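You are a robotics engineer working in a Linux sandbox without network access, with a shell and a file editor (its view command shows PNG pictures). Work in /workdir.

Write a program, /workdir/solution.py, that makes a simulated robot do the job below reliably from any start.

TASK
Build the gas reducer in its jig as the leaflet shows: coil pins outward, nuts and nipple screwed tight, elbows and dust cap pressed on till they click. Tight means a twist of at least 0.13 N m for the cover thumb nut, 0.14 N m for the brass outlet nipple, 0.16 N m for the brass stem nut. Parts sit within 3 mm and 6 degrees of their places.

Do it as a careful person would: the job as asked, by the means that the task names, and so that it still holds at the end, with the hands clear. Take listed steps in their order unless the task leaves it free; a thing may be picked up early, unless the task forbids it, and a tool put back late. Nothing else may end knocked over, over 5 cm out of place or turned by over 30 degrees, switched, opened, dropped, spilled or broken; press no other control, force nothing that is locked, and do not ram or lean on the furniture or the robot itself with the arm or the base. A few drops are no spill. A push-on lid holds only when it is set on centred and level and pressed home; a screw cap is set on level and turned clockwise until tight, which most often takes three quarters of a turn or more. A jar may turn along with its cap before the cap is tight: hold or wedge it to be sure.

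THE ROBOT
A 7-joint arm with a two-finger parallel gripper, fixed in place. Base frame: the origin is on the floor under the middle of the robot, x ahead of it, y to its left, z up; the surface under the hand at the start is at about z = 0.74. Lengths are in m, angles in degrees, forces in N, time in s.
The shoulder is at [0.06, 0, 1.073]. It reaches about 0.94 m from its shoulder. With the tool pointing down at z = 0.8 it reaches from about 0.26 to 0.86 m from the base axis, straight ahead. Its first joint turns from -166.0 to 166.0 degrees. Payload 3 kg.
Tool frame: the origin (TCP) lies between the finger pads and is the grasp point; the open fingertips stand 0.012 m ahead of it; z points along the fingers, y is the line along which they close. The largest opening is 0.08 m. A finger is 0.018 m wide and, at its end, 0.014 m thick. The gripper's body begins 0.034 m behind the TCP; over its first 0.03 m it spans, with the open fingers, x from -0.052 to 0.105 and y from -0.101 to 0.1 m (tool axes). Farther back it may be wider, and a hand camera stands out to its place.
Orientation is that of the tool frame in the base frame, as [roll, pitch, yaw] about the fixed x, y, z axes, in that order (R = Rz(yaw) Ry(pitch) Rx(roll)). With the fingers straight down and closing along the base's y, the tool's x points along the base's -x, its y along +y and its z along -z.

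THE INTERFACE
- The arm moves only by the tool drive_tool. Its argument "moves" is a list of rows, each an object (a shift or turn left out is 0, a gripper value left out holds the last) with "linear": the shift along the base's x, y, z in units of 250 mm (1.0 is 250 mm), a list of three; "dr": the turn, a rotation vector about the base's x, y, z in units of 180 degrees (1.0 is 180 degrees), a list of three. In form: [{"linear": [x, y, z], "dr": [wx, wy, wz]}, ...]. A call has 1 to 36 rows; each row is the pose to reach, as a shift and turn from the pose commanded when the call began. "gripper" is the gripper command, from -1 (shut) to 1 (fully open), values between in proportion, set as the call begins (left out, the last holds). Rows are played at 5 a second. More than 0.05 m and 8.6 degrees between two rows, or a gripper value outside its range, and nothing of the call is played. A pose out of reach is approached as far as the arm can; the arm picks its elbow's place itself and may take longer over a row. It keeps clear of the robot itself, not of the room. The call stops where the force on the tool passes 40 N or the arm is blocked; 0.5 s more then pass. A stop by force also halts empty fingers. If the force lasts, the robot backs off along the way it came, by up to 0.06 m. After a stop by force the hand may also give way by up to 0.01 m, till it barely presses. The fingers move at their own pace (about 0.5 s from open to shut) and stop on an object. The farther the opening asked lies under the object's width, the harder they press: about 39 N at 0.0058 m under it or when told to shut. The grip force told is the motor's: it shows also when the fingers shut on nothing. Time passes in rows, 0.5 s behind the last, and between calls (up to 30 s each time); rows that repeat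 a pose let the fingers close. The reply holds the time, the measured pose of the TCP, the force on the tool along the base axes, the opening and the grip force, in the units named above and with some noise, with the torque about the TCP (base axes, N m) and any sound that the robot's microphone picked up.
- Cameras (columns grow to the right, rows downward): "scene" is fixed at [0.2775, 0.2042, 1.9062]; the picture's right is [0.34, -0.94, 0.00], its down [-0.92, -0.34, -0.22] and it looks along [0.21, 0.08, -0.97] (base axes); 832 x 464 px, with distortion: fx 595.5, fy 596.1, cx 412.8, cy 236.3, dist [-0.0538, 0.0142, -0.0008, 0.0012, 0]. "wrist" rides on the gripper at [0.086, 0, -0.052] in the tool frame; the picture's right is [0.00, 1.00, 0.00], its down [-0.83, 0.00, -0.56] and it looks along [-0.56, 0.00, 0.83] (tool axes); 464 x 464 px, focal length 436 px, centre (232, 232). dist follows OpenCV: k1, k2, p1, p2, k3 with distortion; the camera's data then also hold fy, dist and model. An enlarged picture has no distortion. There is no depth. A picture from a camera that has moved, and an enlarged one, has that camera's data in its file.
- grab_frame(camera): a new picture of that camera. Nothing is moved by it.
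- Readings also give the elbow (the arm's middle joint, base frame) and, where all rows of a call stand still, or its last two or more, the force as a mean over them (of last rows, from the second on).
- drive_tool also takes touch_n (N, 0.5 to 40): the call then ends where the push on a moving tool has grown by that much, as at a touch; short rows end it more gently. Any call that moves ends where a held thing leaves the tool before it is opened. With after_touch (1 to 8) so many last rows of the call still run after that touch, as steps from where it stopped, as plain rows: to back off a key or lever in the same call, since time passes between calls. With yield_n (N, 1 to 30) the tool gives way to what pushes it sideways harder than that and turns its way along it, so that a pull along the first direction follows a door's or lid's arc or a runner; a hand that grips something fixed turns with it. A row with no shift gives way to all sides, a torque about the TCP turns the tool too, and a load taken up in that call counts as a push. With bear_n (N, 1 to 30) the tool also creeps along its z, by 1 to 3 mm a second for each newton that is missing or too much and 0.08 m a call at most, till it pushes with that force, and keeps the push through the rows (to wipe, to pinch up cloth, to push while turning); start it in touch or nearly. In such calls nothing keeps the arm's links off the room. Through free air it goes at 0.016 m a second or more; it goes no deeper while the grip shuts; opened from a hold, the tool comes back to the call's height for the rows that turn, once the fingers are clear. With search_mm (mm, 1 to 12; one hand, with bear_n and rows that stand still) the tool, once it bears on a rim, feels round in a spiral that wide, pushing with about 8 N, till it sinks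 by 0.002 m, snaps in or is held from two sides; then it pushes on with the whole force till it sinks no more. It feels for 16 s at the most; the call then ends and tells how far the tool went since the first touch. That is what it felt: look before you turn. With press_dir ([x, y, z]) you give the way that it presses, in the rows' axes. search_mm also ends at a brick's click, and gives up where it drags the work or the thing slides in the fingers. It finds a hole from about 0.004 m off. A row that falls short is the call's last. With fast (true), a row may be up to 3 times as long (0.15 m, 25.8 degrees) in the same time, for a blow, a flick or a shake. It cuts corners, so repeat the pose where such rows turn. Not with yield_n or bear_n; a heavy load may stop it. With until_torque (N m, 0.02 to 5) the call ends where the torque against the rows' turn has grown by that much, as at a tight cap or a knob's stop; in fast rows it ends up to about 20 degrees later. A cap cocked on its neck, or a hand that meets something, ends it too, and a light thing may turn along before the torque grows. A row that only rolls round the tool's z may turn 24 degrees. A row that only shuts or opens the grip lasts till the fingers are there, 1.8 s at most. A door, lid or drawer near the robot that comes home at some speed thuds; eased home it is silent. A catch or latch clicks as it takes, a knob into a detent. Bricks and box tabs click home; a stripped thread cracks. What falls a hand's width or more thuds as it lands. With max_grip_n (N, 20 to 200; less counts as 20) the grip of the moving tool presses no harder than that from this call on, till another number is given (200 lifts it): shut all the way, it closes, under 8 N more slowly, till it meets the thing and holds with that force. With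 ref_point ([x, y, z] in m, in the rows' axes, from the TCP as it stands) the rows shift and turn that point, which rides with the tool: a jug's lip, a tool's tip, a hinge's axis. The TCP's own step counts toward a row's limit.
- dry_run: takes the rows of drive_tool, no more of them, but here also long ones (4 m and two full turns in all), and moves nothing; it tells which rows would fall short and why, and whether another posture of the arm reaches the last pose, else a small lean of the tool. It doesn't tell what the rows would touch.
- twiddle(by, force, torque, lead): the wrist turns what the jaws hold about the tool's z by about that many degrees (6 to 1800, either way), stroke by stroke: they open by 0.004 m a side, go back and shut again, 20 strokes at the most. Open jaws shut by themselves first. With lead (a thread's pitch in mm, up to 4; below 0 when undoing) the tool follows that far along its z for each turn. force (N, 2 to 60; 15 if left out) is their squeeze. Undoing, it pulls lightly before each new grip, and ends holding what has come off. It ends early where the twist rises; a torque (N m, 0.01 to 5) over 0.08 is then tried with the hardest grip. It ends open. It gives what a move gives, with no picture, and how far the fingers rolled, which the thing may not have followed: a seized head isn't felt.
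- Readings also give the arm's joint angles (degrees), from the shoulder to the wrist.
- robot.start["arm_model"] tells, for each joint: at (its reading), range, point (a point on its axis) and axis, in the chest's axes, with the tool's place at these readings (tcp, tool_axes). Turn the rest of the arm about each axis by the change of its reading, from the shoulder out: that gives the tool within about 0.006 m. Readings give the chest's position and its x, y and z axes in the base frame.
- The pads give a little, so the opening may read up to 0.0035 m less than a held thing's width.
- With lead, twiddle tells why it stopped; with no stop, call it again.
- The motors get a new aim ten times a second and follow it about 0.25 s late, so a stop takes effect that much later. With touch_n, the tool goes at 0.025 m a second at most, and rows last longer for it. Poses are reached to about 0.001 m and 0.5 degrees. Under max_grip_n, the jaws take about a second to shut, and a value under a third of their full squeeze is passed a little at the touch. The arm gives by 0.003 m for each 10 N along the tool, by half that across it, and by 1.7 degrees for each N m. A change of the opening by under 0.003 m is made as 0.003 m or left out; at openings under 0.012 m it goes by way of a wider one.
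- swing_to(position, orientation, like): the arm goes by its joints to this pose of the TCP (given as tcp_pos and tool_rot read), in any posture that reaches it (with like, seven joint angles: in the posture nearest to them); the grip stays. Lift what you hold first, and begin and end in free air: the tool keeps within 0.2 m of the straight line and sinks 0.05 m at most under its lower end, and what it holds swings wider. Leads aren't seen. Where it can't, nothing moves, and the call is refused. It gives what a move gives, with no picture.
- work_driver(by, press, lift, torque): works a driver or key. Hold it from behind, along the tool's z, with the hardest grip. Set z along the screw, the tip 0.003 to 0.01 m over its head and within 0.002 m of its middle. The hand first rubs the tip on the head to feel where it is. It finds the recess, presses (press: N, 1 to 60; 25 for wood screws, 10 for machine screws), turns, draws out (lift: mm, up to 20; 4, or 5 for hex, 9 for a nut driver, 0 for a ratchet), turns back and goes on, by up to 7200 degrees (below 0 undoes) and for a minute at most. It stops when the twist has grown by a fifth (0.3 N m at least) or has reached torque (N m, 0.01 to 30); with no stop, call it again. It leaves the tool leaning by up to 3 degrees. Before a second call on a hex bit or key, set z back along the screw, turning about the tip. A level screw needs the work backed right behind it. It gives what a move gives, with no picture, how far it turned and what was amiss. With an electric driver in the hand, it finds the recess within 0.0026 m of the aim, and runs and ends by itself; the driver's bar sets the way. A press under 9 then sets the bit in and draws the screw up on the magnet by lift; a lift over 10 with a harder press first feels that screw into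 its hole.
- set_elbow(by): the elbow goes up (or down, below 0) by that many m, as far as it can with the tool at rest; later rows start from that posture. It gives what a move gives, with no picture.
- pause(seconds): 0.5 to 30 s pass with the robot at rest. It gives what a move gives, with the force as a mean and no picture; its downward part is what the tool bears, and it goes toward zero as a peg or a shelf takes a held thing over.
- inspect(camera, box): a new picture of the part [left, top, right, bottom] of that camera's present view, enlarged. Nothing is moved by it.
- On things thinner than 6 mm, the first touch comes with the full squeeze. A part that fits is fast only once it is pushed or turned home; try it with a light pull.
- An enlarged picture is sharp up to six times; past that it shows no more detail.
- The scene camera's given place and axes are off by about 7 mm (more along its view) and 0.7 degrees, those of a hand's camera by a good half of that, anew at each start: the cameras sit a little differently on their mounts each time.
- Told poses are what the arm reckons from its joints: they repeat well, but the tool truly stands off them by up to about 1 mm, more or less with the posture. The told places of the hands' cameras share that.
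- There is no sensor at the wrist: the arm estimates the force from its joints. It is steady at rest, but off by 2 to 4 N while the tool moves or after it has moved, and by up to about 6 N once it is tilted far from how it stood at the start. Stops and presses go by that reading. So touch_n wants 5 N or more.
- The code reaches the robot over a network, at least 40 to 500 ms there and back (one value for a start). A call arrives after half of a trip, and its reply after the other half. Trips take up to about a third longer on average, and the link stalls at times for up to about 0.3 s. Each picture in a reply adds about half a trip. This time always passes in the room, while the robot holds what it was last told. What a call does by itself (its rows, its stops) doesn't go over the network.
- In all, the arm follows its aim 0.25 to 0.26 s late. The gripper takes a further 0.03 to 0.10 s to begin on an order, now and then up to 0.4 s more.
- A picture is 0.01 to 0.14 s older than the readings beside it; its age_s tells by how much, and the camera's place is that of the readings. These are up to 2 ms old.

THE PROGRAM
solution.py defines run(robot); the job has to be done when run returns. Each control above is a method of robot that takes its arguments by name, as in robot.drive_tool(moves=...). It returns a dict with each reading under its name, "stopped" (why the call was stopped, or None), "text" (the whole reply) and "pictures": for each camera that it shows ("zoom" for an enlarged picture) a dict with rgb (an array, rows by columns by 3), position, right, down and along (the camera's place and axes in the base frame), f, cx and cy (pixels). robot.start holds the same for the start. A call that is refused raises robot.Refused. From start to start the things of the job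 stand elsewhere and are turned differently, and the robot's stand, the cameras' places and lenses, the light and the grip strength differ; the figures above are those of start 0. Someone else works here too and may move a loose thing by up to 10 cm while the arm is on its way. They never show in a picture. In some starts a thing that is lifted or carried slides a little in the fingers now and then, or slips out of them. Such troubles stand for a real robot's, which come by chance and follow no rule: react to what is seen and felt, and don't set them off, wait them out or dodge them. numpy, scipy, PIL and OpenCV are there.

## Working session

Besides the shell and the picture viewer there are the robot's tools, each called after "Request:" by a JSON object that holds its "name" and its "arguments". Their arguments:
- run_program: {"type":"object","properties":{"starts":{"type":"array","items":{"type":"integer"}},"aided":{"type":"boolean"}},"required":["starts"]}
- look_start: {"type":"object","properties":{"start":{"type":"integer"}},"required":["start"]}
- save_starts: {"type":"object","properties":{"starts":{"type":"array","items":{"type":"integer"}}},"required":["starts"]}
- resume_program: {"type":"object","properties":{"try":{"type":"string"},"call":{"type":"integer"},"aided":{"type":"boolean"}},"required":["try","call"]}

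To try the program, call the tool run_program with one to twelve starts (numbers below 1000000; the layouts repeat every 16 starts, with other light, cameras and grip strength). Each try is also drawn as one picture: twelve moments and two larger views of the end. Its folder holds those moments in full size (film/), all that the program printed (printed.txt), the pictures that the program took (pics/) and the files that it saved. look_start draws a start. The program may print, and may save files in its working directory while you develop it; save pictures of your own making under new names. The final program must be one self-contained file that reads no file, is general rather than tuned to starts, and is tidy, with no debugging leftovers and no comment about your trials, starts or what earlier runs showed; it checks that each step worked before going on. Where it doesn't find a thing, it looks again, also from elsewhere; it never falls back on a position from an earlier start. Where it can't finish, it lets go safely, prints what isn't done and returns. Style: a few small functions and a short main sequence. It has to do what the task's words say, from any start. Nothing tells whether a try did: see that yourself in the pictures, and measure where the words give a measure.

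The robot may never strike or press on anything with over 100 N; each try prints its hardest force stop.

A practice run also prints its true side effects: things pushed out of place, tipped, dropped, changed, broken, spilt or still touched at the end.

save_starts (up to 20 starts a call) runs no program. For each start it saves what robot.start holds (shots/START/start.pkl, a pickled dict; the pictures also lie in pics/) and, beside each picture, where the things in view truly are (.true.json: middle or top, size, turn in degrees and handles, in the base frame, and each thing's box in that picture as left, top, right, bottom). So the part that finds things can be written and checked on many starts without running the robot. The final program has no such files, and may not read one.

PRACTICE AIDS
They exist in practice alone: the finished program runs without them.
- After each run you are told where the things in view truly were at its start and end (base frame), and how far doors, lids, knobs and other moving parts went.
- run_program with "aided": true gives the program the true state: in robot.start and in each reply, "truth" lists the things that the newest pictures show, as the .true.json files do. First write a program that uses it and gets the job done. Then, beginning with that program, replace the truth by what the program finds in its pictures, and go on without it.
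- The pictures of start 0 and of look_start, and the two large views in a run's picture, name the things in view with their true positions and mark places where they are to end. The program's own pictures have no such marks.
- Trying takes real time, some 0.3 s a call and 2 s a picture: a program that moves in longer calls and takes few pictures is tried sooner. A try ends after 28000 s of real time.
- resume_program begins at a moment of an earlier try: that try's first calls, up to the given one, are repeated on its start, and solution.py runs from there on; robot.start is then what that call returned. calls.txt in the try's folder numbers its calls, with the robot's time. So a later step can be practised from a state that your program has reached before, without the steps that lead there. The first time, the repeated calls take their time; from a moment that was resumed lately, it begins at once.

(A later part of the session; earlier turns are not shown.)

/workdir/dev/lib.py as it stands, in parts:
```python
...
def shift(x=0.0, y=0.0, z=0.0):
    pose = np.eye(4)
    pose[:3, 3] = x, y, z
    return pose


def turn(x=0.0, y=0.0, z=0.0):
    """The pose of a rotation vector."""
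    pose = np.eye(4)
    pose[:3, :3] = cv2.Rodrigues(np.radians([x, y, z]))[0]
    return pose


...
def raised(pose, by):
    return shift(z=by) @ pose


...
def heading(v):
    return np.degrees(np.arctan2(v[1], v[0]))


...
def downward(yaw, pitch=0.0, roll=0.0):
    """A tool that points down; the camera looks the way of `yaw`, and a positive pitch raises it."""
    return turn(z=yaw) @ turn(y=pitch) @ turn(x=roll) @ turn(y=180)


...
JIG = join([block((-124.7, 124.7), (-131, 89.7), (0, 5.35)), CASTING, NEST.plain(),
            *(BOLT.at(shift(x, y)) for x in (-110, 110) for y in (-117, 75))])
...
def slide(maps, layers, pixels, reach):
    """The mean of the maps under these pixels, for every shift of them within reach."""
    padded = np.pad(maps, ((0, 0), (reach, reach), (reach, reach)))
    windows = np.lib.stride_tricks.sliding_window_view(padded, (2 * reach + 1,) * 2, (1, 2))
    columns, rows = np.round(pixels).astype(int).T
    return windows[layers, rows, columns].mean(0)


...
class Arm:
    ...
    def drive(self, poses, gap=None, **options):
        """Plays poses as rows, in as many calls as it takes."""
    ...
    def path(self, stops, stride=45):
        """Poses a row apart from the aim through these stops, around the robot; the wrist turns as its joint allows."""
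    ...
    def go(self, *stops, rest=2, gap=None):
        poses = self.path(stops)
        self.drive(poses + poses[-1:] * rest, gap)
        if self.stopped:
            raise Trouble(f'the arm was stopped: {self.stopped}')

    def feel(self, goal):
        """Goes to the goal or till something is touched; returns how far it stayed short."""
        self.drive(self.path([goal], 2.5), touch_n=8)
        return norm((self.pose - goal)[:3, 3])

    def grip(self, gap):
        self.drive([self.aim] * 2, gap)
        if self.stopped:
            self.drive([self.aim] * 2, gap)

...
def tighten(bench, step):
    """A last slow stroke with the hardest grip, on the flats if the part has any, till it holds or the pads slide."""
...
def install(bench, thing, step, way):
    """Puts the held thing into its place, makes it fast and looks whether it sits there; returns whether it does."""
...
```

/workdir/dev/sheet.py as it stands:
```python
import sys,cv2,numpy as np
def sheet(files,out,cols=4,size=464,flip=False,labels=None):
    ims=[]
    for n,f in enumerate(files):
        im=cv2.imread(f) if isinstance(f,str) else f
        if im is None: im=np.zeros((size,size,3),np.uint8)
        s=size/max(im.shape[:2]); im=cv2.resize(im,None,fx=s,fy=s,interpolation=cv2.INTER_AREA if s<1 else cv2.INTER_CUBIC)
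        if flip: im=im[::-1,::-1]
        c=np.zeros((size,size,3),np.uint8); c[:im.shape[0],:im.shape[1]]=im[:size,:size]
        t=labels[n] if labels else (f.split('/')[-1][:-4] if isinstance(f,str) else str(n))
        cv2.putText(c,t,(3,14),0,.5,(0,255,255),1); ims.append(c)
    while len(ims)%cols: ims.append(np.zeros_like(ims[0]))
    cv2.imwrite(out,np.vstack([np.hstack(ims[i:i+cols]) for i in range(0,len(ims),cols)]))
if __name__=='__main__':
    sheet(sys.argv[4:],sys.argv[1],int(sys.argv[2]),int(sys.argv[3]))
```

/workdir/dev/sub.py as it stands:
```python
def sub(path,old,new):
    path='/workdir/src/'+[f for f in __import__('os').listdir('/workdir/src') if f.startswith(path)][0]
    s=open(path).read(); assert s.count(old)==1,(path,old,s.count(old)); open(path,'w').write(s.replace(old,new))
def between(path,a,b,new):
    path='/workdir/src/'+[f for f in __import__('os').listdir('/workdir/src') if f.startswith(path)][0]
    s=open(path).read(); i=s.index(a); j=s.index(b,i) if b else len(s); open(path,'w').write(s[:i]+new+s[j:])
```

```bash
cd /workdir && for s in 80 81 83 85 86 87 88 89; do echo "--- $s"; grep -n "plan nipple True" -A22 runs/025_start$s/log.txt | sed -n '/twidd/,/DONE nipple/p' | cut -c1-230 | grep -v " m[0-9]* d " | tail -8; done
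```

```text
--- 80
312-    #524 twidd {'by': 1800, 'force': 15, 'torque': 0.21, 'lead': 1.5} t 1938.9 [426.5 354.2 821.2] F [-0.4, 1.5, 1.0] gap 25.4 0.1 j [ 50  20  -6 135   4  24  21] fingers rolled: 452.0 | strokes: 5 | stopped: the twist at the 
313-  tighten from yaw 20.3 jig -45.5 z 81.6
314-    #526 drive {'touch_n': 8} t 1942.7 [426.7 354.3 804. ] F [-1.4, 0.5, 2.2] gap 28.4 0.1 j [ 43  23   1 135   0  23  -6] 
315-    #527 drive {'gripper': -1.0} t 1943.9 [426.6 354.3 803.9] F [-0.9, 1.7, 2.0] gap 17.8 39.6 j [ 43  23   1 135   0  23  -6] 
316-    #528 drive {'until_torque': 0.35} t 1946.2 [426.7 354.3 803.9] F [-2.1, -0.3, 2.5] gap 17.8 40.0 j [ 45  23   0 135   1  23   0] stopped in row 5: the torque grew by the amount asked; the commanded pose is now the measured
317-  tightened yaw 43.5 torque [0.07, -0.38, 0.03] grip 40.0 gap 17.8 stopped in row 5: the torque grew by the amount asked; the commanded pose is now the measured one
319-   m144 check d [-0.2 -0.1 -0.4] [ 0.1  0.5 11.8] drift [-0.3 -0.5 -0.2] matches [0.37 0.27 0.35 0.22]
320-DONE nipple 1958.7
--- 81
257-    #427 twidd {'by': 1800, 'force': 15, 'torque': 0.21, 'lead': 1.5} t 1658.6 [424.8 213.5 821.7] F [0.5, -1.6, -0.5] gap 25.2 0.0 j [ 55  11 -22 152  11  16  17] fingers rolled: 416.0 | strokes: 5 | stopped: the twist at the
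258-  tighten from yaw 6.3 jig -45.0 z 82.4
259-    #429 drive {'touch_n': 8} t 1662.9 [424.8 213.8 804.2] F [0.9, -0.9, -0.6] gap 28.1 0.0 j [ 44  14 -11 151   9  16 -26] 
260-    #430 drive {'gripper': -1.0} t 1664.0 [424.9 213.6 804.3] F [1.6, -1.5, 0.0] gap 18.0 35.3 j [ 44  14 -11 151   9  16 -26] 
261-    #431 drive {'until_torque': 0.35} t 1665.1 [424.9 213.6 804.3] F [0.6, -0.3, -1.1] gap 17.6 34.8 j [ 44  14 -12 151  10  16 -25] stopped in row 3: the torque grew by the amount asked; the commanded pose is now the measured
262-  tightened yaw 48.2 torque [0.0, -0.13, 0.12] grip 34.8 gap 17.6 stopped in row 3: the torque grew by the amount asked; the commanded pose is now the measured one
264-   m107 check d [-0.3 -0.1 -0.2] [0.1 0.7 3.3] drift [-0.  0. -0.] matches [0.47 0.38 0.44 0.44]
265-DONE nipple 1677.0
--- 83
236-    #405 twidd {'by': 1800, 'force': 15, 'torque': 0.21, 'lead': 1.5} t 1690.8 [355.1 354.3 822.1] F [1.2, 0.5, -3.0] gap 25.3 0.0 j [ 62  15 -11 144   8  21  -6] fingers rolled: 570.0 | strokes: 6 | stopped: the twist at the 
237-  tighten from yaw 50.9 jig -45.3 z 82.0
238-    #407 drive {'touch_n': 8} t 1694.3 [355.  354.5 804.2] F [2.0, -0.5, -1.9] gap 28.2 0.2 j [ 62  18 -10 144   9  19  -6] 
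239-    #408 drive {'gripper': -1.0} t 1695.7 [355.  354.4 804.3] F [1.8, -0.2, -1.8] gap 17.8 34.5 j [ 62  18 -10 144   9  19  -6] 
240-    #409 drive {'until_torque': 0.35} t 1699.6 [354.9 354.5 804.3] F [1.3, 1.3, 0.2] gap 18.0 33.7 j [ 64  18 -11 144  11  19   3] stopped in row 8: the torque grew by the amount asked; the commanded pose is now the measured o
241-  tightened yaw 39.4 torque [-0.16, 0.19, 0.53] grip 33.7 gap 18.0 stopped in row 8: the torque grew by the amount asked; the commanded pose is now the measured one
243-   m95 check d [-0.2 -0.1 -0.4] [ 0.1  0.5 14.2] drift [ 0.1 -0.1  0. ] matches [0.39 0.27 0.37 0.19]
244-DONE nipple 1713.4
--- 85
249-    #421 twidd {'by': 1800, 'force': 15, 'torque': 0.21, 'lead': 1.5} t 1571.8 [391.4 319.2 820.7] F [2.2, 0.6, 1.1] gap 25.4 0.0 j [ 54  15  -9 144   7  22  19] fingers rolled: 467.0 | strokes: 5 | stopped: the twist at the w
250-  tighten from yaw 19.8 jig -45.1 z 80.9
251-    #423 drive {'touch_n': 8} t 1575.5 [391.5 319.2 804.9] F [0.9, -0.2, 1.3] gap 28.4 0.1 j [ 48  17  -3 144   3  19  -8] 
252-    #424 drive {'gripper': -1.0} t 1576.7 [390.7 319.9 805. ] F [-0.3, 2.0, 1.2] gap 17.7 42.1 j [ 48  17  -3 144   3  18  -8] 
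253-    #425 drive {'until_torque': 0.35} t 1580.3 [390.8 319.8 805. ] F [0.9, -0.9, 1.4] gap 17.8 41.9 j [ 49  17  -5 144   4  18   0] stopped in row 7: the torque grew by the amount asked; the commanded pose is now the measured 
254-  tightened yaw 41.3 torque [-0.1, 0.18, 0.01] grip 41.9 gap 17.8 stopped in row 7: the torque grew by the amount asked; the commanded pose is now the measured one
256-   m97 check d [-0.2 -0.1 -0.3] [ 0.   0.5 13.7] drift [0.  0.5 0. ] matches [0.4  0.24 0.35 0.27]
257-DONE nipple 1592.9
--- 86
294-    #455 twidd {'by': 1800, 'force': 15, 'torque': 0.21, 'lead': 1.5} t 1672.0 [425.1 354.6 819.7] F [2.8, -0.9, -0.6] gap 25.2 0.0 j [ 44  20   0 135   0  26 -27] fingers rolled: 544.0 | strokes: 6 | stopped: the twist at the
295-  tighten from yaw 71.6 jig -45.9 z 81.4
296-    #457 drive {'touch_n': 8} t 1676.1 [425.1 355.  803.5] F [0.9, -1.2, 1.0] gap 28.1 0.0 j [ 48  23  -3 135   3  23  -7] stopped in row 7: TOUCH
297-    #458 drive {'gripper': -1.0} t 1677.4 [425.2 355.  803.5] F [1.5, -1.4, 0.6] gap 20.4 30.5 j [ 48  23  -3 135   3  23  -7] 
298-    #459 drive {'until_torque': 0.35} t 1682.1 [425.4 355.1 803.5] F [4.0, -0.9, -0.4] gap 20.0 29.7 j [ 53  23  -8 135   7  23  14] 
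299-  tightened yaw 25.1 torque [0.15, 0.4, -0.08] grip 29.7 gap 20.0 
301-   m128 check d [-0.3 -0.1 -0.3] [ -0.1   0.6 -13.2] drift [-0.5 -0.4 -0.4] matches [0.4  0.25 0.33 0.26]
302-DONE nipple 1695.7
--- 87
245-    #407 twidd {'by': 1800, 'force': 15, 'torque': 0.21, 'lead': 1.5} t 1603.2 [502.1  -1.3 819.6] F [1.5, 2.1, -0.3] gap 25.5 0.1 j [ 19  14 -17 148  10  18  30] fingers rolled: 260.0 | strokes: 5 | stopped: the twist at the 
246-  tighten from yaw -37.5 jig -90.0 z 80.4
247-    #409 drive {'touch_n': 8} t 1607.7 [501.9  -0.8 804.2] F [2.1, 1.2, 0.7] gap 28.3 0.1 j [  9  16  -8 148   7  17 -10] 
248-    #410 drive {'gripper': -1.0} t 1609.0 [501.9  -0.7 804. ] F [2.7, 1.8, 0.6] gap 18.2 22.0 j [  9  16  -8 148   7  17 -10] 
249-    #411 drive {'until_torque': 0.35} t 1610.8 [501.9  -0.8 804. ] F [1.9, 3.6, 1.9] gap 18.2 21.9 j [ 10  16  -8 148   8  17  -6] stopped in row 4: the torque grew by the amount asked; the commanded pose is now the measured o
250-  tightened yaw 0.4 torque [-0.24, 0.13, -0.04] grip 21.9 gap 18.2 stopped in row 4: the torque grew by the amount asked; the commanded pose is now the measured one
252-   m100 check d [-0.5 -0.1  0.2] [0.1 0.4 9.2] drift [-0.1  0.3 -0. ] matches [0.42 0.31 0.41 0.42]
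253-DONE nipple 1624.3
--- 88
280-    #449 twidd {'by': 1800, 'force': 15, 'torque': 0.21, 'lead': 1.5} t 1622.9 [461.  248.6 821. ] F [-0.5, -0.2, -0.9] gap 25.2 0.0 j [ 36  16  -3 143   2  21 -10] fingers rolled: 364.0 | strokes: 6 | stopped: the twist at th
281-  tighten from yaw 39.4 jig -45.9 z 81.6
282-    #451 drive {'touch_n': 8} t 1626.4 [460.8 248.7 804.4] F [0.2, -1.2, -0.4] gap 28.1 0.1 j [ 33  18  -1 142   1  19 -18] 
283-    #452 drive {'gripper': -1.0} t 1627.6 [460.7 248.7 804.3] F [-0.6, -0.6, -0.3] gap 17.9 35.3 j [ 33  18  -1 142   1  19 -18] 
284-    #453 drive {'until_torque': 0.35} t 1629.5 [460.9 248.9 804.3] F [-0.1, -0.2, -0.7] gap 17.7 35.2 j [ 34  19  -2 142   2  19 -13] stopped in row 5: the torque grew by the amount asked; the commanded pose is now the measure
285-  tightened yaw 43.1 torque [0.14, 0.2, 0.03] grip 35.2 gap 17.7 stopped in row 5: the torque grew by the amount asked; the commanded pose is now the measured one
287-   m118 check d [-0.1 -0.1 -0.4] [-0.2  0.6 11.4] drift [ 0.2 -0.2  0.1] matches [0.49 0.32 0.43 0.43]
288-DONE nipple 1641.7
--- 89
256-    #442 twidd {'by': 1800, 'force': 15, 'torque': 0.21, 'lead': 1.5} t 1661.4 [354.4 354.2 819.4] F [-2.0, -1.4, 1.5] gap 25.2 0.1 j [ 61  15  -9 145   7  20  -3] fingers rolled: 390.0 | strokes: 5 | stopped: the twist at the
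257-  tighten from yaw 48.3 jig -45.2 z 80.1
258-    #444 drive {'touch_n': 8} t 1664.7 [354.4 354.7 804. ] F [-1.0, 0.0, -0.6] gap 28.2 0.1 j [ 60  18  -8 144   8  18  -5] 
259-    #445 drive {'gripper': -1.0} t 1665.9 [354.5 354.6 803.9] F [-0.8, -0.4, -0.1] gap 17.9 36.7 j [ 60  18  -8 144   8  18  -5] 
260-    #446 drive {'until_torque': 0.35} t 1667.6 [354.5 354.6 803.9] F [0.8, 0.3, 0.9] gap 17.8 36.9 j [ 61  18  -9 144   8  18   0] stopped in row 5: the torque grew by the amount asked; the commanded pose is now the measured o
261-  tightened yaw 44.6 torque [-0.02, 0.13, 0.21] grip 36.9 gap 17.8 stopped in row 5: the torque grew by the amount asked; the commanded pose is now the measured one
263-   m105 check d [ 0.1  0.  -0.8] [ 0.1  0.4 10.3] drift [-0.  -0.  -0.1] matches [0.52 0.33 0.51 0.54]
264-DONE nipple 1679.8
```

```bash
cd /workdir && ls runs/025_start86 | grep -v "^m[0-9]\|^state" ; cat runs/025_start86/printed.txt | tail -5; for d in runs/021* runs/025*; do echo -n "$d: "; sed -n '/plan nipple True/,/DONE nipple/p' $d/log.txt | grep "twidd\|lowered\|tighten\|check d\|until_t" | sed -E 's/.*fingers rolled: ([0-9.]+) \| strokes: ([0-9]+)(.*)/R\1(\2)/; s/.*lowered (True|False) off.* z (.*)/z\2/; s/.*tighten from yaw ([-0-9.]+) jig ([-0-9.]+) z (.*)/| z\3/; s/.*until_t.*gap ([0-9.]+) ([0-9.]+) j[^]]*\](.{0,18}).*/gap\1 F\2\3/; s/.*tightened.*//; s/.*check d \[[^]]*\] (\[[^]]*\]).*/\1/' | tr '\n' ' '; echo; done
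```

```text
calib.pkl
calls.txt
film
film.png
log.txt
pics
printed.txt
solution.py
survey.pkl
runs/021_start16: z41.9 R1080.0(7) R426.0(5) [-0.   0.2 10.1] 
runs/021_start17: z42.1 R1150.0(7) R320.0(4) [-0.2  0.6  6.5] 
runs/021_start19: z41.9 R1010.0(7) R441.0(6) [0.3 0.5 9.9] 
runs/021_start21: z41.2 R1020.0(7) R453.0(5) [0.1 0.5 8.7] 
runs/021_start22: z42.0 R1140.0(7) R364.0(5) [-0.1  0.3  8.9] 
runs/021_start24: z41.5 R1030.0(7) R507.0(7) [0.2 0.4 8.4] 
runs/021_start25: z41.9 R1010.0(7) R570.0(6) [0.  0.5 6.5] 
runs/021_start26: z42.1 R1060.0(7) R390.0(5) [-0.   0.5  5. ] 
runs/021_start27: z42.2 R1020.0(7) R453.0(5) [0.2 0.5 9.1] 
runs/021_start28: z41.5 R1020.0(7) R416.0(5) [0.  0.6 5.9] 
runs/021_start30: z41.8 R1030.0(7) R415.0(5) [0.  0.5 5.5] 
runs/021_start31: z41.6 R1010.0(7) R442.0(5) [0.1 0.3 8.9] 
runs/025_start80: z41.0 R1020.0(7) R452.0(5) | z81.6 gap17.8 F40.0 stopped in row 5:  [ 0.1  0.5 11.8] 
runs/025_start81: z41.3 R1040.0(7) R416.0(5) | z82.4 gap17.6 F34.8 stopped in row 3:  [0.1 0.7 3.3] 
runs/025_start82: z41.3 R1080.0(7) R452.0(5) | z81.8 gap18.0 F24.3 stopped in row 3:  [-0.1  0.4  6.8] 
runs/025_start83: z42.1 R1020.0(7) R570.0(6) | z82.0 gap18.0 F33.7 stopped in row 8:  [ 0.1  0.5 14.2] 
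runs/025_start84: z41.5 R1090.0(7) R401.0(5) | z81.6 gap17.6 F44.3 stopped in row 3:  [-0.1  0.4  8.7] 
runs/025_start85: z41.7 R1020.0(7) R467.0(5) | z80.9 gap17.8 F41.9 stopped in row 7:  [ 0.   0.5 13.7] 
runs/025_start86: z41.6 R1020.0(7) R544.0(6) | z81.4 gap20.0 F29.7   [ -0.1   0.6 -13.2] 
runs/025_start87: z42.1 R1200.0(8) R260.0(5) | z80.4 gap18.2 F21.9 stopped in row 4:  [0.1 0.4 9.2] 
runs/025_start88: z41.6 R1090.0(7) R364.0(6) | z81.6 gap17.7 F35.2 stopped in row 5:  [-0.2  0.6 11.4] 
runs/025_start89: z41.5 R1080.0(7) R390.0(5) | z80.1 gap17.8 F36.9 stopped in row 5:  [ 0.1  0.4 10.3] 
```

```bash
cd /workdir && sed -n '/plan nipple/,/DONE nipple/p' runs/025_start86/log.txt | cut -c1-250; python3 dev/sheet.py /tmp/s.png 4 464 runs/025_start86/m12{3,4,5,6,8}.jpg runs/025_start88/m11{5,6,8}.jpg
```

```text
== plan nipple False t 1462.4 # 410 at [746. 343. 748.] tilt 92 tool [83.  0. -0.] -> [710.  57. 749.] [90.  0.  0.] w 15.8 e 1.0 cpu 1.5
   m120 look d [0.1 1.7 0. ] match 0.42
    #414 drive {'touch_n': 8} t 1476.0 [744.5 333.3 764. ] F [1.1, -2.0, 0.8] gap 21.8 0.0 j [ 25  63   2  65  -1  52 -57] 
    #415 drive {'touch_n': 8} t 1477.7 [744.4 334.3 752.3] F [1.7, 0.4, 0.9] gap 21.8 0.0 j [ 25  65   1  63  -2  52 -56] 
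    #416 drive {'gripper': -1.0} t 1479.0 [744.4 334.3 752.3] F [1.9, 0.3, 0.9] gap 14.4 30.2 j [ 25  65   1  63  -2  52 -56] 
   m121 hand d [-0.1 -0.3 -0.2] [ 0.  -0.4 -0.1] drift [-0.  0. -0.] matches [0.   0.54 0.52 0.52]
    #420 drive {'touch_n': 8} t 1486.2 [710.3  15.2 752.7] F [1.3, -0.6, 2.9] gap 14.4 30.1 j [  2  46   0 101   0  33 -88] 
  lowered True off [ 0.5 -0.3  0.6] z 11.5
   m122 d [-0.13  0.14  0.  ] [0.   0.   0.14] match 0.55
== plan nipple False t 1492.9 # 425 at [710.  26. 748.] tilt 92 tool [-90.  50.   0.] -> [678. 310. 746.] [120. -42.  -0.] w 15.8 e 11.2 cpu 0.5
   m123 look d [ 1.2 -0.2  0. ] match 0.53
    #430 drive {'touch_n': 8} t 1507.8 [710.8  12.9 766.9] F [1.6, -0.5, 1.4] gap 22.2 0.1 j [-13  52   4  90  54  63  43] 
    #431 drive {'touch_n': 8} t 1509.4 [710.8  12.5 754.5] F [0.5, -0.6, 2.1] gap 22.2 0.1 j [-13  54   4  89  54  63  43] 
    #432 drive {'gripper': -1.0} t 1510.7 [710.8  12.4 754.5] F [1.6, -1.2, 0.6] gap 15.2 29.5 j [-13  54   4  89  54  63  43] 
   m124 hand d [ 1.  -0.9  1.3] [-0.2  0.4 -0.1] drift [-0.8  0.6 -1. ] matches [0.66 0.53 0.43 0.52]
    #438 drive {'touch_n': 8} t 1527.7 [680.5 303.8 791.5] F [2.7, -0.3, 1.3] gap 15.2 30.0 j [ -15   65   43   82    2   55 -109] 
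  lowered True off [-0.3  0.4 -0.5] z 7.6
    #441 set_e {'by': 0.2} t 1531.7 [680.8 303.2 864.9] F [0.9, -1.1, 0.2] gap 27.0 0.1 j [  10   46    8   84   39   67 -124] out of reach, approached as far as the arm can: row 1
== plan nipple True t 1531.7 # 442 at [678. 310. 777.] tilt 0 tool [-0. -0.  0.] -> [425. 355. 778.] [25.  0. -0.] w 15.8 e 0.1 cpu 0.2
   m125 look d [ 0.8 -0.1  0. ] match 0.45
    #447 drive {'touch_n': 8} t 1547.1 [678.2 310.1 803.9] F [2.1, -1.0, 0.8] gap 21.8 0.0 j [ 51  50 -29  91  31  47  10] 
    #448 drive {'touch_n': 8} t 1548.8 [678.4 310.2 791.3] F [2.1, -0.6, -0.1] gap 21.8 0.1 j [ 50  52 -28  90  31  46  10] 
    #449 drive {'gripper': -1.0} t 1550.0 [678.5 309.7 791.3] F [0.6, -1.2, -0.1] gap 15.2 30.4 j [ 50  52 -28  90  31  46  10] 
   m126 hand d [0.3 1.  0.5] [-0.7 -0.  -0.7] drift [-0.4 -0.4 -0.6] matches [0.42 0.38 0.37 0.38]
    #453 drive {'touch_n': 8} t 1560.3 [425.1 355.  825.3] F [2.9, -2.1, -1.6] gap 15.2 30.0 j [ 74  22 -27 134  21  28   5] stopped in row 6: TOUCH
  lowered True off [-0.5  0.1  2.3] z 41.6
    #454 twidd {'by': 1800, 'force': 15, 'torque': 0.21, 'lead': 1.5} t 1619.9 [424.9 355.  821.9] F [3.0, -0.4, -0.5] gap 25.5 0.1 j [ 85  26 -38 133  32  30 119] fingers rolled: 1020.0 | strokes: 7
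    #455 twidd {'by': 1800, 'force': 15, 'torque': 0.21, 'lead': 1.5} t 1672.0 [425.1 354.6 819.7] F [2.8, -0.9, -0.6] gap 25.2 0.0 j [ 44  20   0 135   0  26 -27] fingers rolled: 544.0 | strokes: 6 | stopped: the twist at the wrist rose to the torqu
  tighten from yaw 71.6 jig -45.9 z 81.4
    #457 drive {'touch_n': 8} t 1676.1 [425.1 355.  803.5] F [0.9, -1.2, 1.0] gap 28.1 0.0 j [ 48  23  -3 135   3  23  -7] stopped in row 7: TOUCH
    #458 drive {'gripper': -1.0} t 1677.4 [425.2 355.  803.5] F [1.5, -1.4, 0.6] gap 20.4 30.5 j [ 48  23  -3 135   3  23  -7] 
    #459 drive {'until_torque': 0.35} t 1682.1 [425.4 355.1 803.5] F [4.0, -0.9, -0.4] gap 20.0 29.7 j [ 53  23  -8 135   7  23  14] 
  tightened yaw 25.1 torque [0.15, 0.4, -0.08] grip 29.7 gap 20.0 
   m127 d [-0.59  0.27 -0.  ] [ 0.   -0.    0.06] match 0.37
   m128 check d [-0.3 -0.1 -0.3] [ -0.1   0.6 -13.2] drift [-0.5 -0.4 -0.4] matches [0.4  0.25 0.33 0.26]
DONE nipple 1695.7
```

View /tmp/s.png

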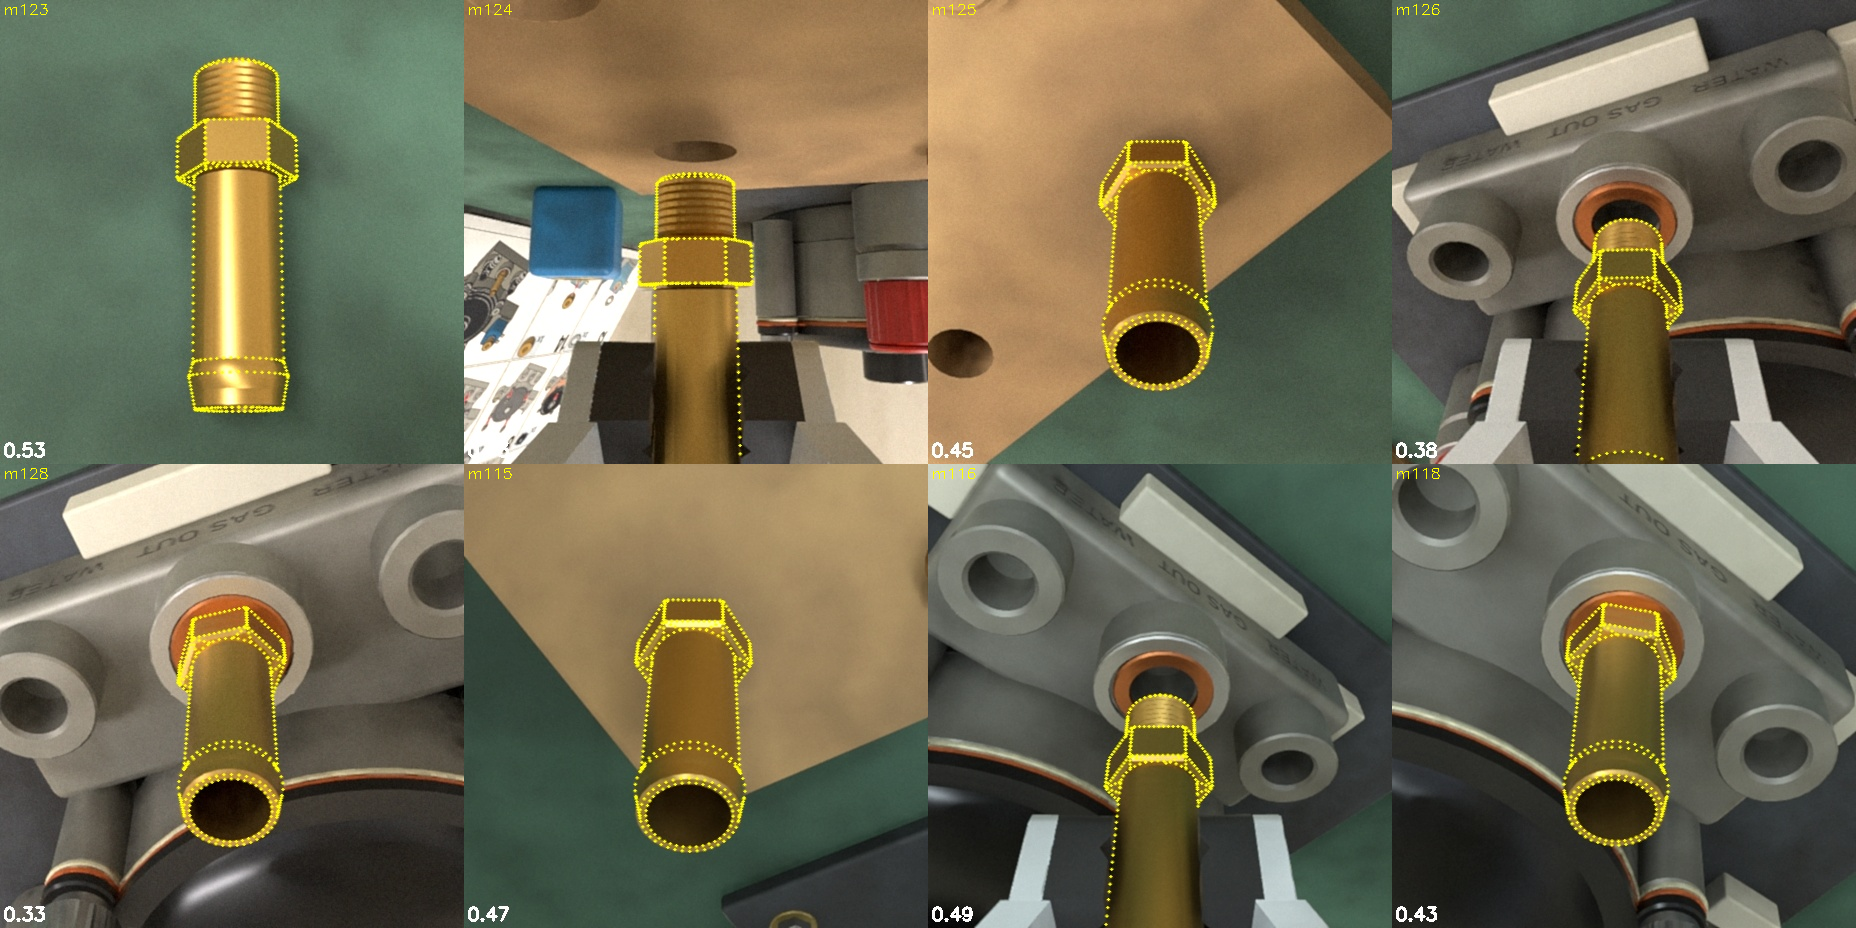

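```bash
cd /workdir && for d in runs/025*; do echo -n "${d: -2}: "; grep "until_t" $d/log.txt | sed -E 's/.*gap ([0-9.]+) ([0-9.]+) j[^]]*\]( stopped in row ([0-9]+))?.*/F\2 r\4 |/' | tr '\n' ' '; echo; done; for d in runs/025*; do echo -n "${d: -2}: "; grep "twidd\|^DONE.*\(nut\|nipple\)" $d/log.txt | sed -E 's/.*force.: ([0-9]+).*fingers rolled: ([0-9]+).0 \| strokes: ([0-9]+)( \| stopped: (.{9}))?.*/\2\5/; s/DONE.*/|/' | sed 's/the twist/T/' | tr '\n' ' '; echo; done
```

```text
80: F39.7 r16 | F40.3 r3 | F39.5 r11 | F39.9 r3 | F40.0 r5 | F39.8 r3 | 
81: F34.6 r12 | F35.0 r | F34.8 r6 | F35.1 r5 | F34.8 r3 | F35.0 r3 | 
82: F23.9 r | F23.9 r4 | F24.0 r13 | F24.1 r11 | F24.3 r3 | F24.3 r | 
83: F33.6 r9 | F33.3 r | F33.5 r | F33.8 r | F33.7 r8 | F34.1 r | 
84: F43.6 r8 | F44.5 r | F43.9 r15 | F44.3 r3 | F43.7 r9 | 
85: F42.0 r | F42.0 r | F42.2 r | F41.5 r | F41.9 r7 | F42.0 r3 | 
86: F29.8 r | F29.8 r | F29.9 r | F30.1 r | F29.7 r | F30.0 r9 | 
87: F21.8 r | F21.9 r | F22.0 r | F21.7 r | F21.9 r4 | F21.8 r5 | 
88: F34.9 r | F34.8 r5 | F34.0 r | F34.6 r | F35.2 r5 | F35.2 r14 | 
89: F37.0 r10 | F36.5 r | F36.6 r10 | F36.8 r4 | F36.9 r5 | F36.9 r3 | 
80: 1070 1080 12T | 1120 1046T | 1200 940T | 1110 1039T | 1020 452T | 1100 840T | 
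81: 1040 1080 544T | 1030 1080 319T | 1100 1070 217T | 1030 1080 64T | 1040 416T | 1110 840T | 
82: 1110 1080 21T | 1010 1080 364T | 1180 1013T | 1090 1080 2T | 1080 452T | 1110 814T | 
83: 1010 1080 94T | 1010 1080 756T | 1140 1039T | 1030 1080 263T | 1020 570T | 1080 866T | 
84: 1000 1080 101T | 1020 900 150T | 1020 1080 101T | 1090 401T | 1070 866T | 
85: 1010 1080 101T | 1110 900 158T | 1100 1080 2T | 1030 1080 64T | 1020 467T | 1010 900 46T | 
86: 1220 969T | 1070 1051T | 1140 1046T | 1121 1046T | 1020 544T | 1010 900 55T | 
87: 1310 904T | 1120 1020T | 1190 1020T | 1020 1080 101T | 1200 260T | 1270 685T | 
88: 1130 1080 12T | 1100 1046T | 1090 1080 2T | 1010 1080 101T | 1090 364T | 1010 900 46T | 
89: 1080 1080 223T | 1120 960 193T | 1110 1046T | 1030 1080 63T | 1080 390T | 1020 943T | 
```

```bash
cd /workdir && python3 - <<'E'
import sys; sys.path.insert(0,'dev')
from sub import *
between('h','def tighten(','def install(','''def tighten(bench, step):
    """Last slow strokes with the hardest grip, on the flats if the part has any, till it holds or the pads only slide."""
    arm, jig = bench.arm, bench.fixtures[JIG]
    tool = min((shift(*arm.aim[:3, 3]) @ downward(heading(jig[:3, 0]) + a) for a in (95, -85)), key=strain)
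    arm.go(tool, gap=max(arm.gap, 28))
    if step.flats:
        arm.feel(raised(tool, (jig @ step.place)[2, 3] + step.flats - tool[2, 3]))
    tool, gap = arm.aim, arm.gap
    for _ in range(3):
        arm.grip(0)
        arm.drive([arm.aim @ turn(z=a) for a in np.arange(1.5, 25, 1.5)], until_torque=0.35)
        if arm.stopped:
            return
        arm.grip(gap)
        arm.go(tool)


''')
E
cat src/*.py > /tmp/all.py; awk 'length>120' /tmp/all.py | wc -l; awk 'length>120 {print FILENAME":"FNR": "$0}' src/*.py; which black ruff flake8 pyflakes; python3 -c "import black" ; python3 -c "import pyflakes"
```

```text
46
src/c_parts.py:46:         self.spins = range(20, 360, 20) if isinstance(body, Spring) else {60: (15, 30, 45), 360: (180,)}.get(self.period, ())
src/c_parts.py:78:                      pinch(11.2, 28, 0, 4), pinch(11.2, -28, 0, 4), pinch(8, 28, 0, 4, ENDWISE), pinch(8, -28, 0, 4, ENDWISE)],
src/c_parts.py:80: GASKET = Part('gasket', lathe(barrel(68, 0, 1.5), barrel(56.85, 0, 1.5)), CREAM, [pinch(11.2, 0, 62.4, 5)], 90, flange=1.5)
src/c_parts.py:91: COPPER_WASHER = Part('copper washer', lathe(barrel(12.5, 0, 1.8, 0.4, 0.4), barrel(8.54, 0, 1.8)), COPPER, [pinch(25, z=0.9)])
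src/c_parts.py:96:               + lathe(barrel(7.75, 0, 12.6, 0, 0.7) + barrel(7.9, 20.5, 54) + [(8.6, 56.4), (7.5, 62)], barrel(6.6, 0, 62)),
src/c_parts.py:98: ELBOW = Part('elbow', lathe(barrel(6.9, 0, 5, 0, 1.2) + barrel(6.9, 6.9, 14) + barrel(10.85, 14, 42, 2, 2)) + BARB.at(shift(z=31) @ ON_SIDE),
src/c_parts.py:101: COIL = Part('coil', block((-20, 20), (-18, 18), (0, 38.9), rounding=3.8) + lathe(barrel(11.5, 38.9, 39), barrel(6.1, 38.9, 39))
src/c_parts.py:102:             + lathe(barrel(6.1, -0.1, 0)) + join(block((-31, -20), span, (28, 28.8)) for span in ((-11, -5), (5, 11))), BLUE,
src/c_parts.py:120:     (block((-61, 61), (-113, -63), (6, 31)) + block((-124, -60), (-22, 22), (6, 46)) + block((60, 80), (-12, 12), (6, 31))).plain()])
src/c_parts.py:122: NEST = block((-75, 75), (-112, -88), (6, 17)) + block((-30, 30), (-127, -116), (6, 17)) + block((-116, -91), (-35, 35), (6, 17))
src/c_parts.py:133: GASKET_REST = join(block((-72, 72), span, (0, 12)) for span in ((-35, -25), (25, 35))) + block((-8, 8), (-25, 25), (0, 5))
src/e_arm.py:63:         return [{'linear': ((pose - self.aim)[:3, 3] / 250).tolist(), 'dr': (turn_of(pose @ inv(self.aim)) / 180).tolist()}
src/e_arm.py:125:                                           orientation=[180, 0, wrap(bearing + 180)], like=[bearing, -20, 0, 140, 0, 50, 0]))
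src/f_bench.py:75:     for pose, (rank, (width, point, line)), side in itertools.product(part.variants(thing.pose), enumerate(part.pinches), (1, -1)):
src/f_bench.py:106:             queue += [Carry(efforts[i], tool, inv(tool) @ pose, width, targets[i], point) for i in np.flatnonzero(leans < lean)]
src/g_seeing.py:9: OTHER_SPOTS = [polar(radius, bearing) for radius, step in ((300, 30), (540, 20), (840, 16)) for bearing in range(-120, 130, step)]
src/g_seeing.py:52:     inside, around = (cv2.matchTemplate(padded, np.float32(m), cv2.TM_CCORR) for m in (mask, grown(mask, 5 * scale) & ~mask))
src/g_seeing.py:81:                 found.append(max((overlay(view, patch, thing, 0.6 * radius) for thing in things), key=lambda pair: pair[0]))
src/g_seeing.py:104:     return max(things[:1] + fits, key=lambda fit: worth(showing(fit.pose), fit.match) * (1.1 if fit is things[0] else 1))
src/g_seeing.py:108:     """Fits a thing that rests within reach of its pose to the picture; returns it with the share of edges that match."""
src/g_seeing.py:130:     poses = [frame @ shift(z=deeper) @ turn(x=tipped) @ inv(frame) @ thing.pose for deeper in (0, -4, 4, -8, 8) for tipped in (0, -8, 8)]
src/g_seeing.py:147:         marks = edge_marks(view, lugs(part.flange) + part.shape.plain() + others.plain().at(inv(pose)), inv(view.pose) @ pose, 0.8)
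src/g_seeing.py:182:     middles = [view.on_level(view.project(ground), ground[2] + z) for z in DICE.uniform(-15, 25 + part.radius / 2, len(turns))]
src/g_seeing.py:183:     poses = best([shift(*middle) @ way @ shift(*-part.middle) for middle, way in zip(middles, turns)], 0.7 * part.radius + 4)[:16]
src/g_seeing.py:186:     things = [Thing(part, *measure(view, part.shape, pose, view.facing(apply(pose, part.middle)), (2, 2, 12, 10, 10, 10)))
src/g_seeing.py:188:     things = [thing for thing in things if own[small.cover(thing.points())].sum() > 0.4 * small.cover(thing.points()).sum()]
src/g_seeing.py:196:     poses = [shift(*deeper * sight) @ pose for deeper in range(-30, 31, 2) for pose in [thing.pose] + part.lookalikes(thing.pose)]
src/g_seeing.py:198:     x, match = fit([(v, part.shape, lambda x, v=v: inv(v.pose) @ centre @ nudge(x) @ shift(*-part.middle)) for v in (own, other)],
src/g_seeing.py:235:         ground = np.kron(np.float32(self.level + 40 * (self.clutter & grown(self.top(), -1))), np.ones((CELL, CELL), np.float32))
src/g_seeing.py:257:         known = view.cover(self.shapes().skin(1.2), 2.5 * scale + 1) | view.cover(LEAFLET.at(self.fixtures[LEAFLET]).skin(1.2), 10 * scale)
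src/g_seeing.py:343:         """Forgets the things that have gone from this picture, makes out the new ones, and charts what else is there."""
src/g_seeing.py:369:         drift, match = measure(view, fixed, np.eye(4), view.facing(middle), (1, 1, 0.05, 0.01, 0.01, 0.01), others + thing.shape())
src/g_seeing.py:398:         self.look_from(min(tools, key=lambda tool: strain(tool) + abs(angle((tool @ arm.mount)[:3, 2], sight[:3, 2]) - 20)))
src/g_seeing.py:425:         return (thing.match > (0.45 if thing.part in PEGS else 0.28) and self.shapes().contains(points, -2).mean() < 0.35
src/g_seeing.py:427:                 and all(norm(other.middle() - thing.middle()) > 10 for other in self.things if other.part is thing.part))
src/g_seeing.py:441:         middles = [chart_point(np.argwhere(patch).mean(0)) for patch in patches(self.clutter & grown(self.top(), -2), 8)]
src/g_seeing.py:445:         """Looks for parts of a kind till so many are known: at these places, on the fixtures, then all over the bench."""
src/h_work.py:29:     room = np.minimum(CELL * cv2.distanceTransform(np.uint8(free), cv2.DIST_L2, 3), 130) - np.maximum(abs(distance - 540) - 110, 0)
src/h_work.py:37:     """The next carry for a thing, or None, and whether it ends at the goal rather than at a place to take it from anew."""
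src/h_work.py:78:     for anchor, yaw, (pitch, roll, aside) in zip(DICE.choice(points, 9000), DICE.uniform(0, 360, 9000), DICE.normal(size=(9000, 3))):
src/h_work.py:86:         if len(inner) and (held := np.ptp(inner[:, 1])) > 5 and (slant := np.ptp(squeezed(tool, points)[:, 1]) - held) < 3:
src/h_work.py:88:             doubt = slant + max(depth - 4, 0) / 2 + norm(tool[:2, 3] - points.mean(0)[:2]) / 10 + width / 25 + abs(roll) ** 3 / 2
src/h_work.py:228:     tool = min((raised(tool, -relief.clearance(tool, np.vstack([load, hand_points(opening(arm.gap))]))) for tool in tools), key=cost)
src/h_work.py:273:     """Last slow strokes with the hardest grip, on the flats if the part has any, till it holds or the pads only slide."""
src/h_work.py:301:             print(f'The fingers slide on the {thing.part.name} before its twist is felt; it is as tight as they can make it.')
src/h_work.py:361:          Step(CAP, shift(94, 0, 42.2), slack=4, press=25), Step(NIPPLE, shift(0, -98, 35.2) @ turn(z=11), 4, 11, twist=0.21, pitch=1.5, flats=29.5),which: no black in (/usr/local/sbin:/usr/local/bin:/usr/sbin:/usr/bin:/sbin:/bin)
which: no ruff in (/usr/local/sbin:/usr/local/bin:/usr/sbin:/usr/bin:/sbin:/bin)
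which: no flake8 in (/usr/local/sbin:/usr/local/bin:/usr/sbin:/usr/bin:/sbin:/bin)
which: no pyflakes in (/usr/local/sbin:/usr/local/bin:/usr/sbin:/usr/bin:/sbin:/bin)
Traceback (most recent call last):
  File "<string>", line 1, in <module>
    import black
ModuleNotFoundError: No module named 'black'
Traceback (most recent call last):
  File "<string>", line 1, in <module>
    import pyflakes
ModuleNotFoundError: No module named 'pyflakes'
```

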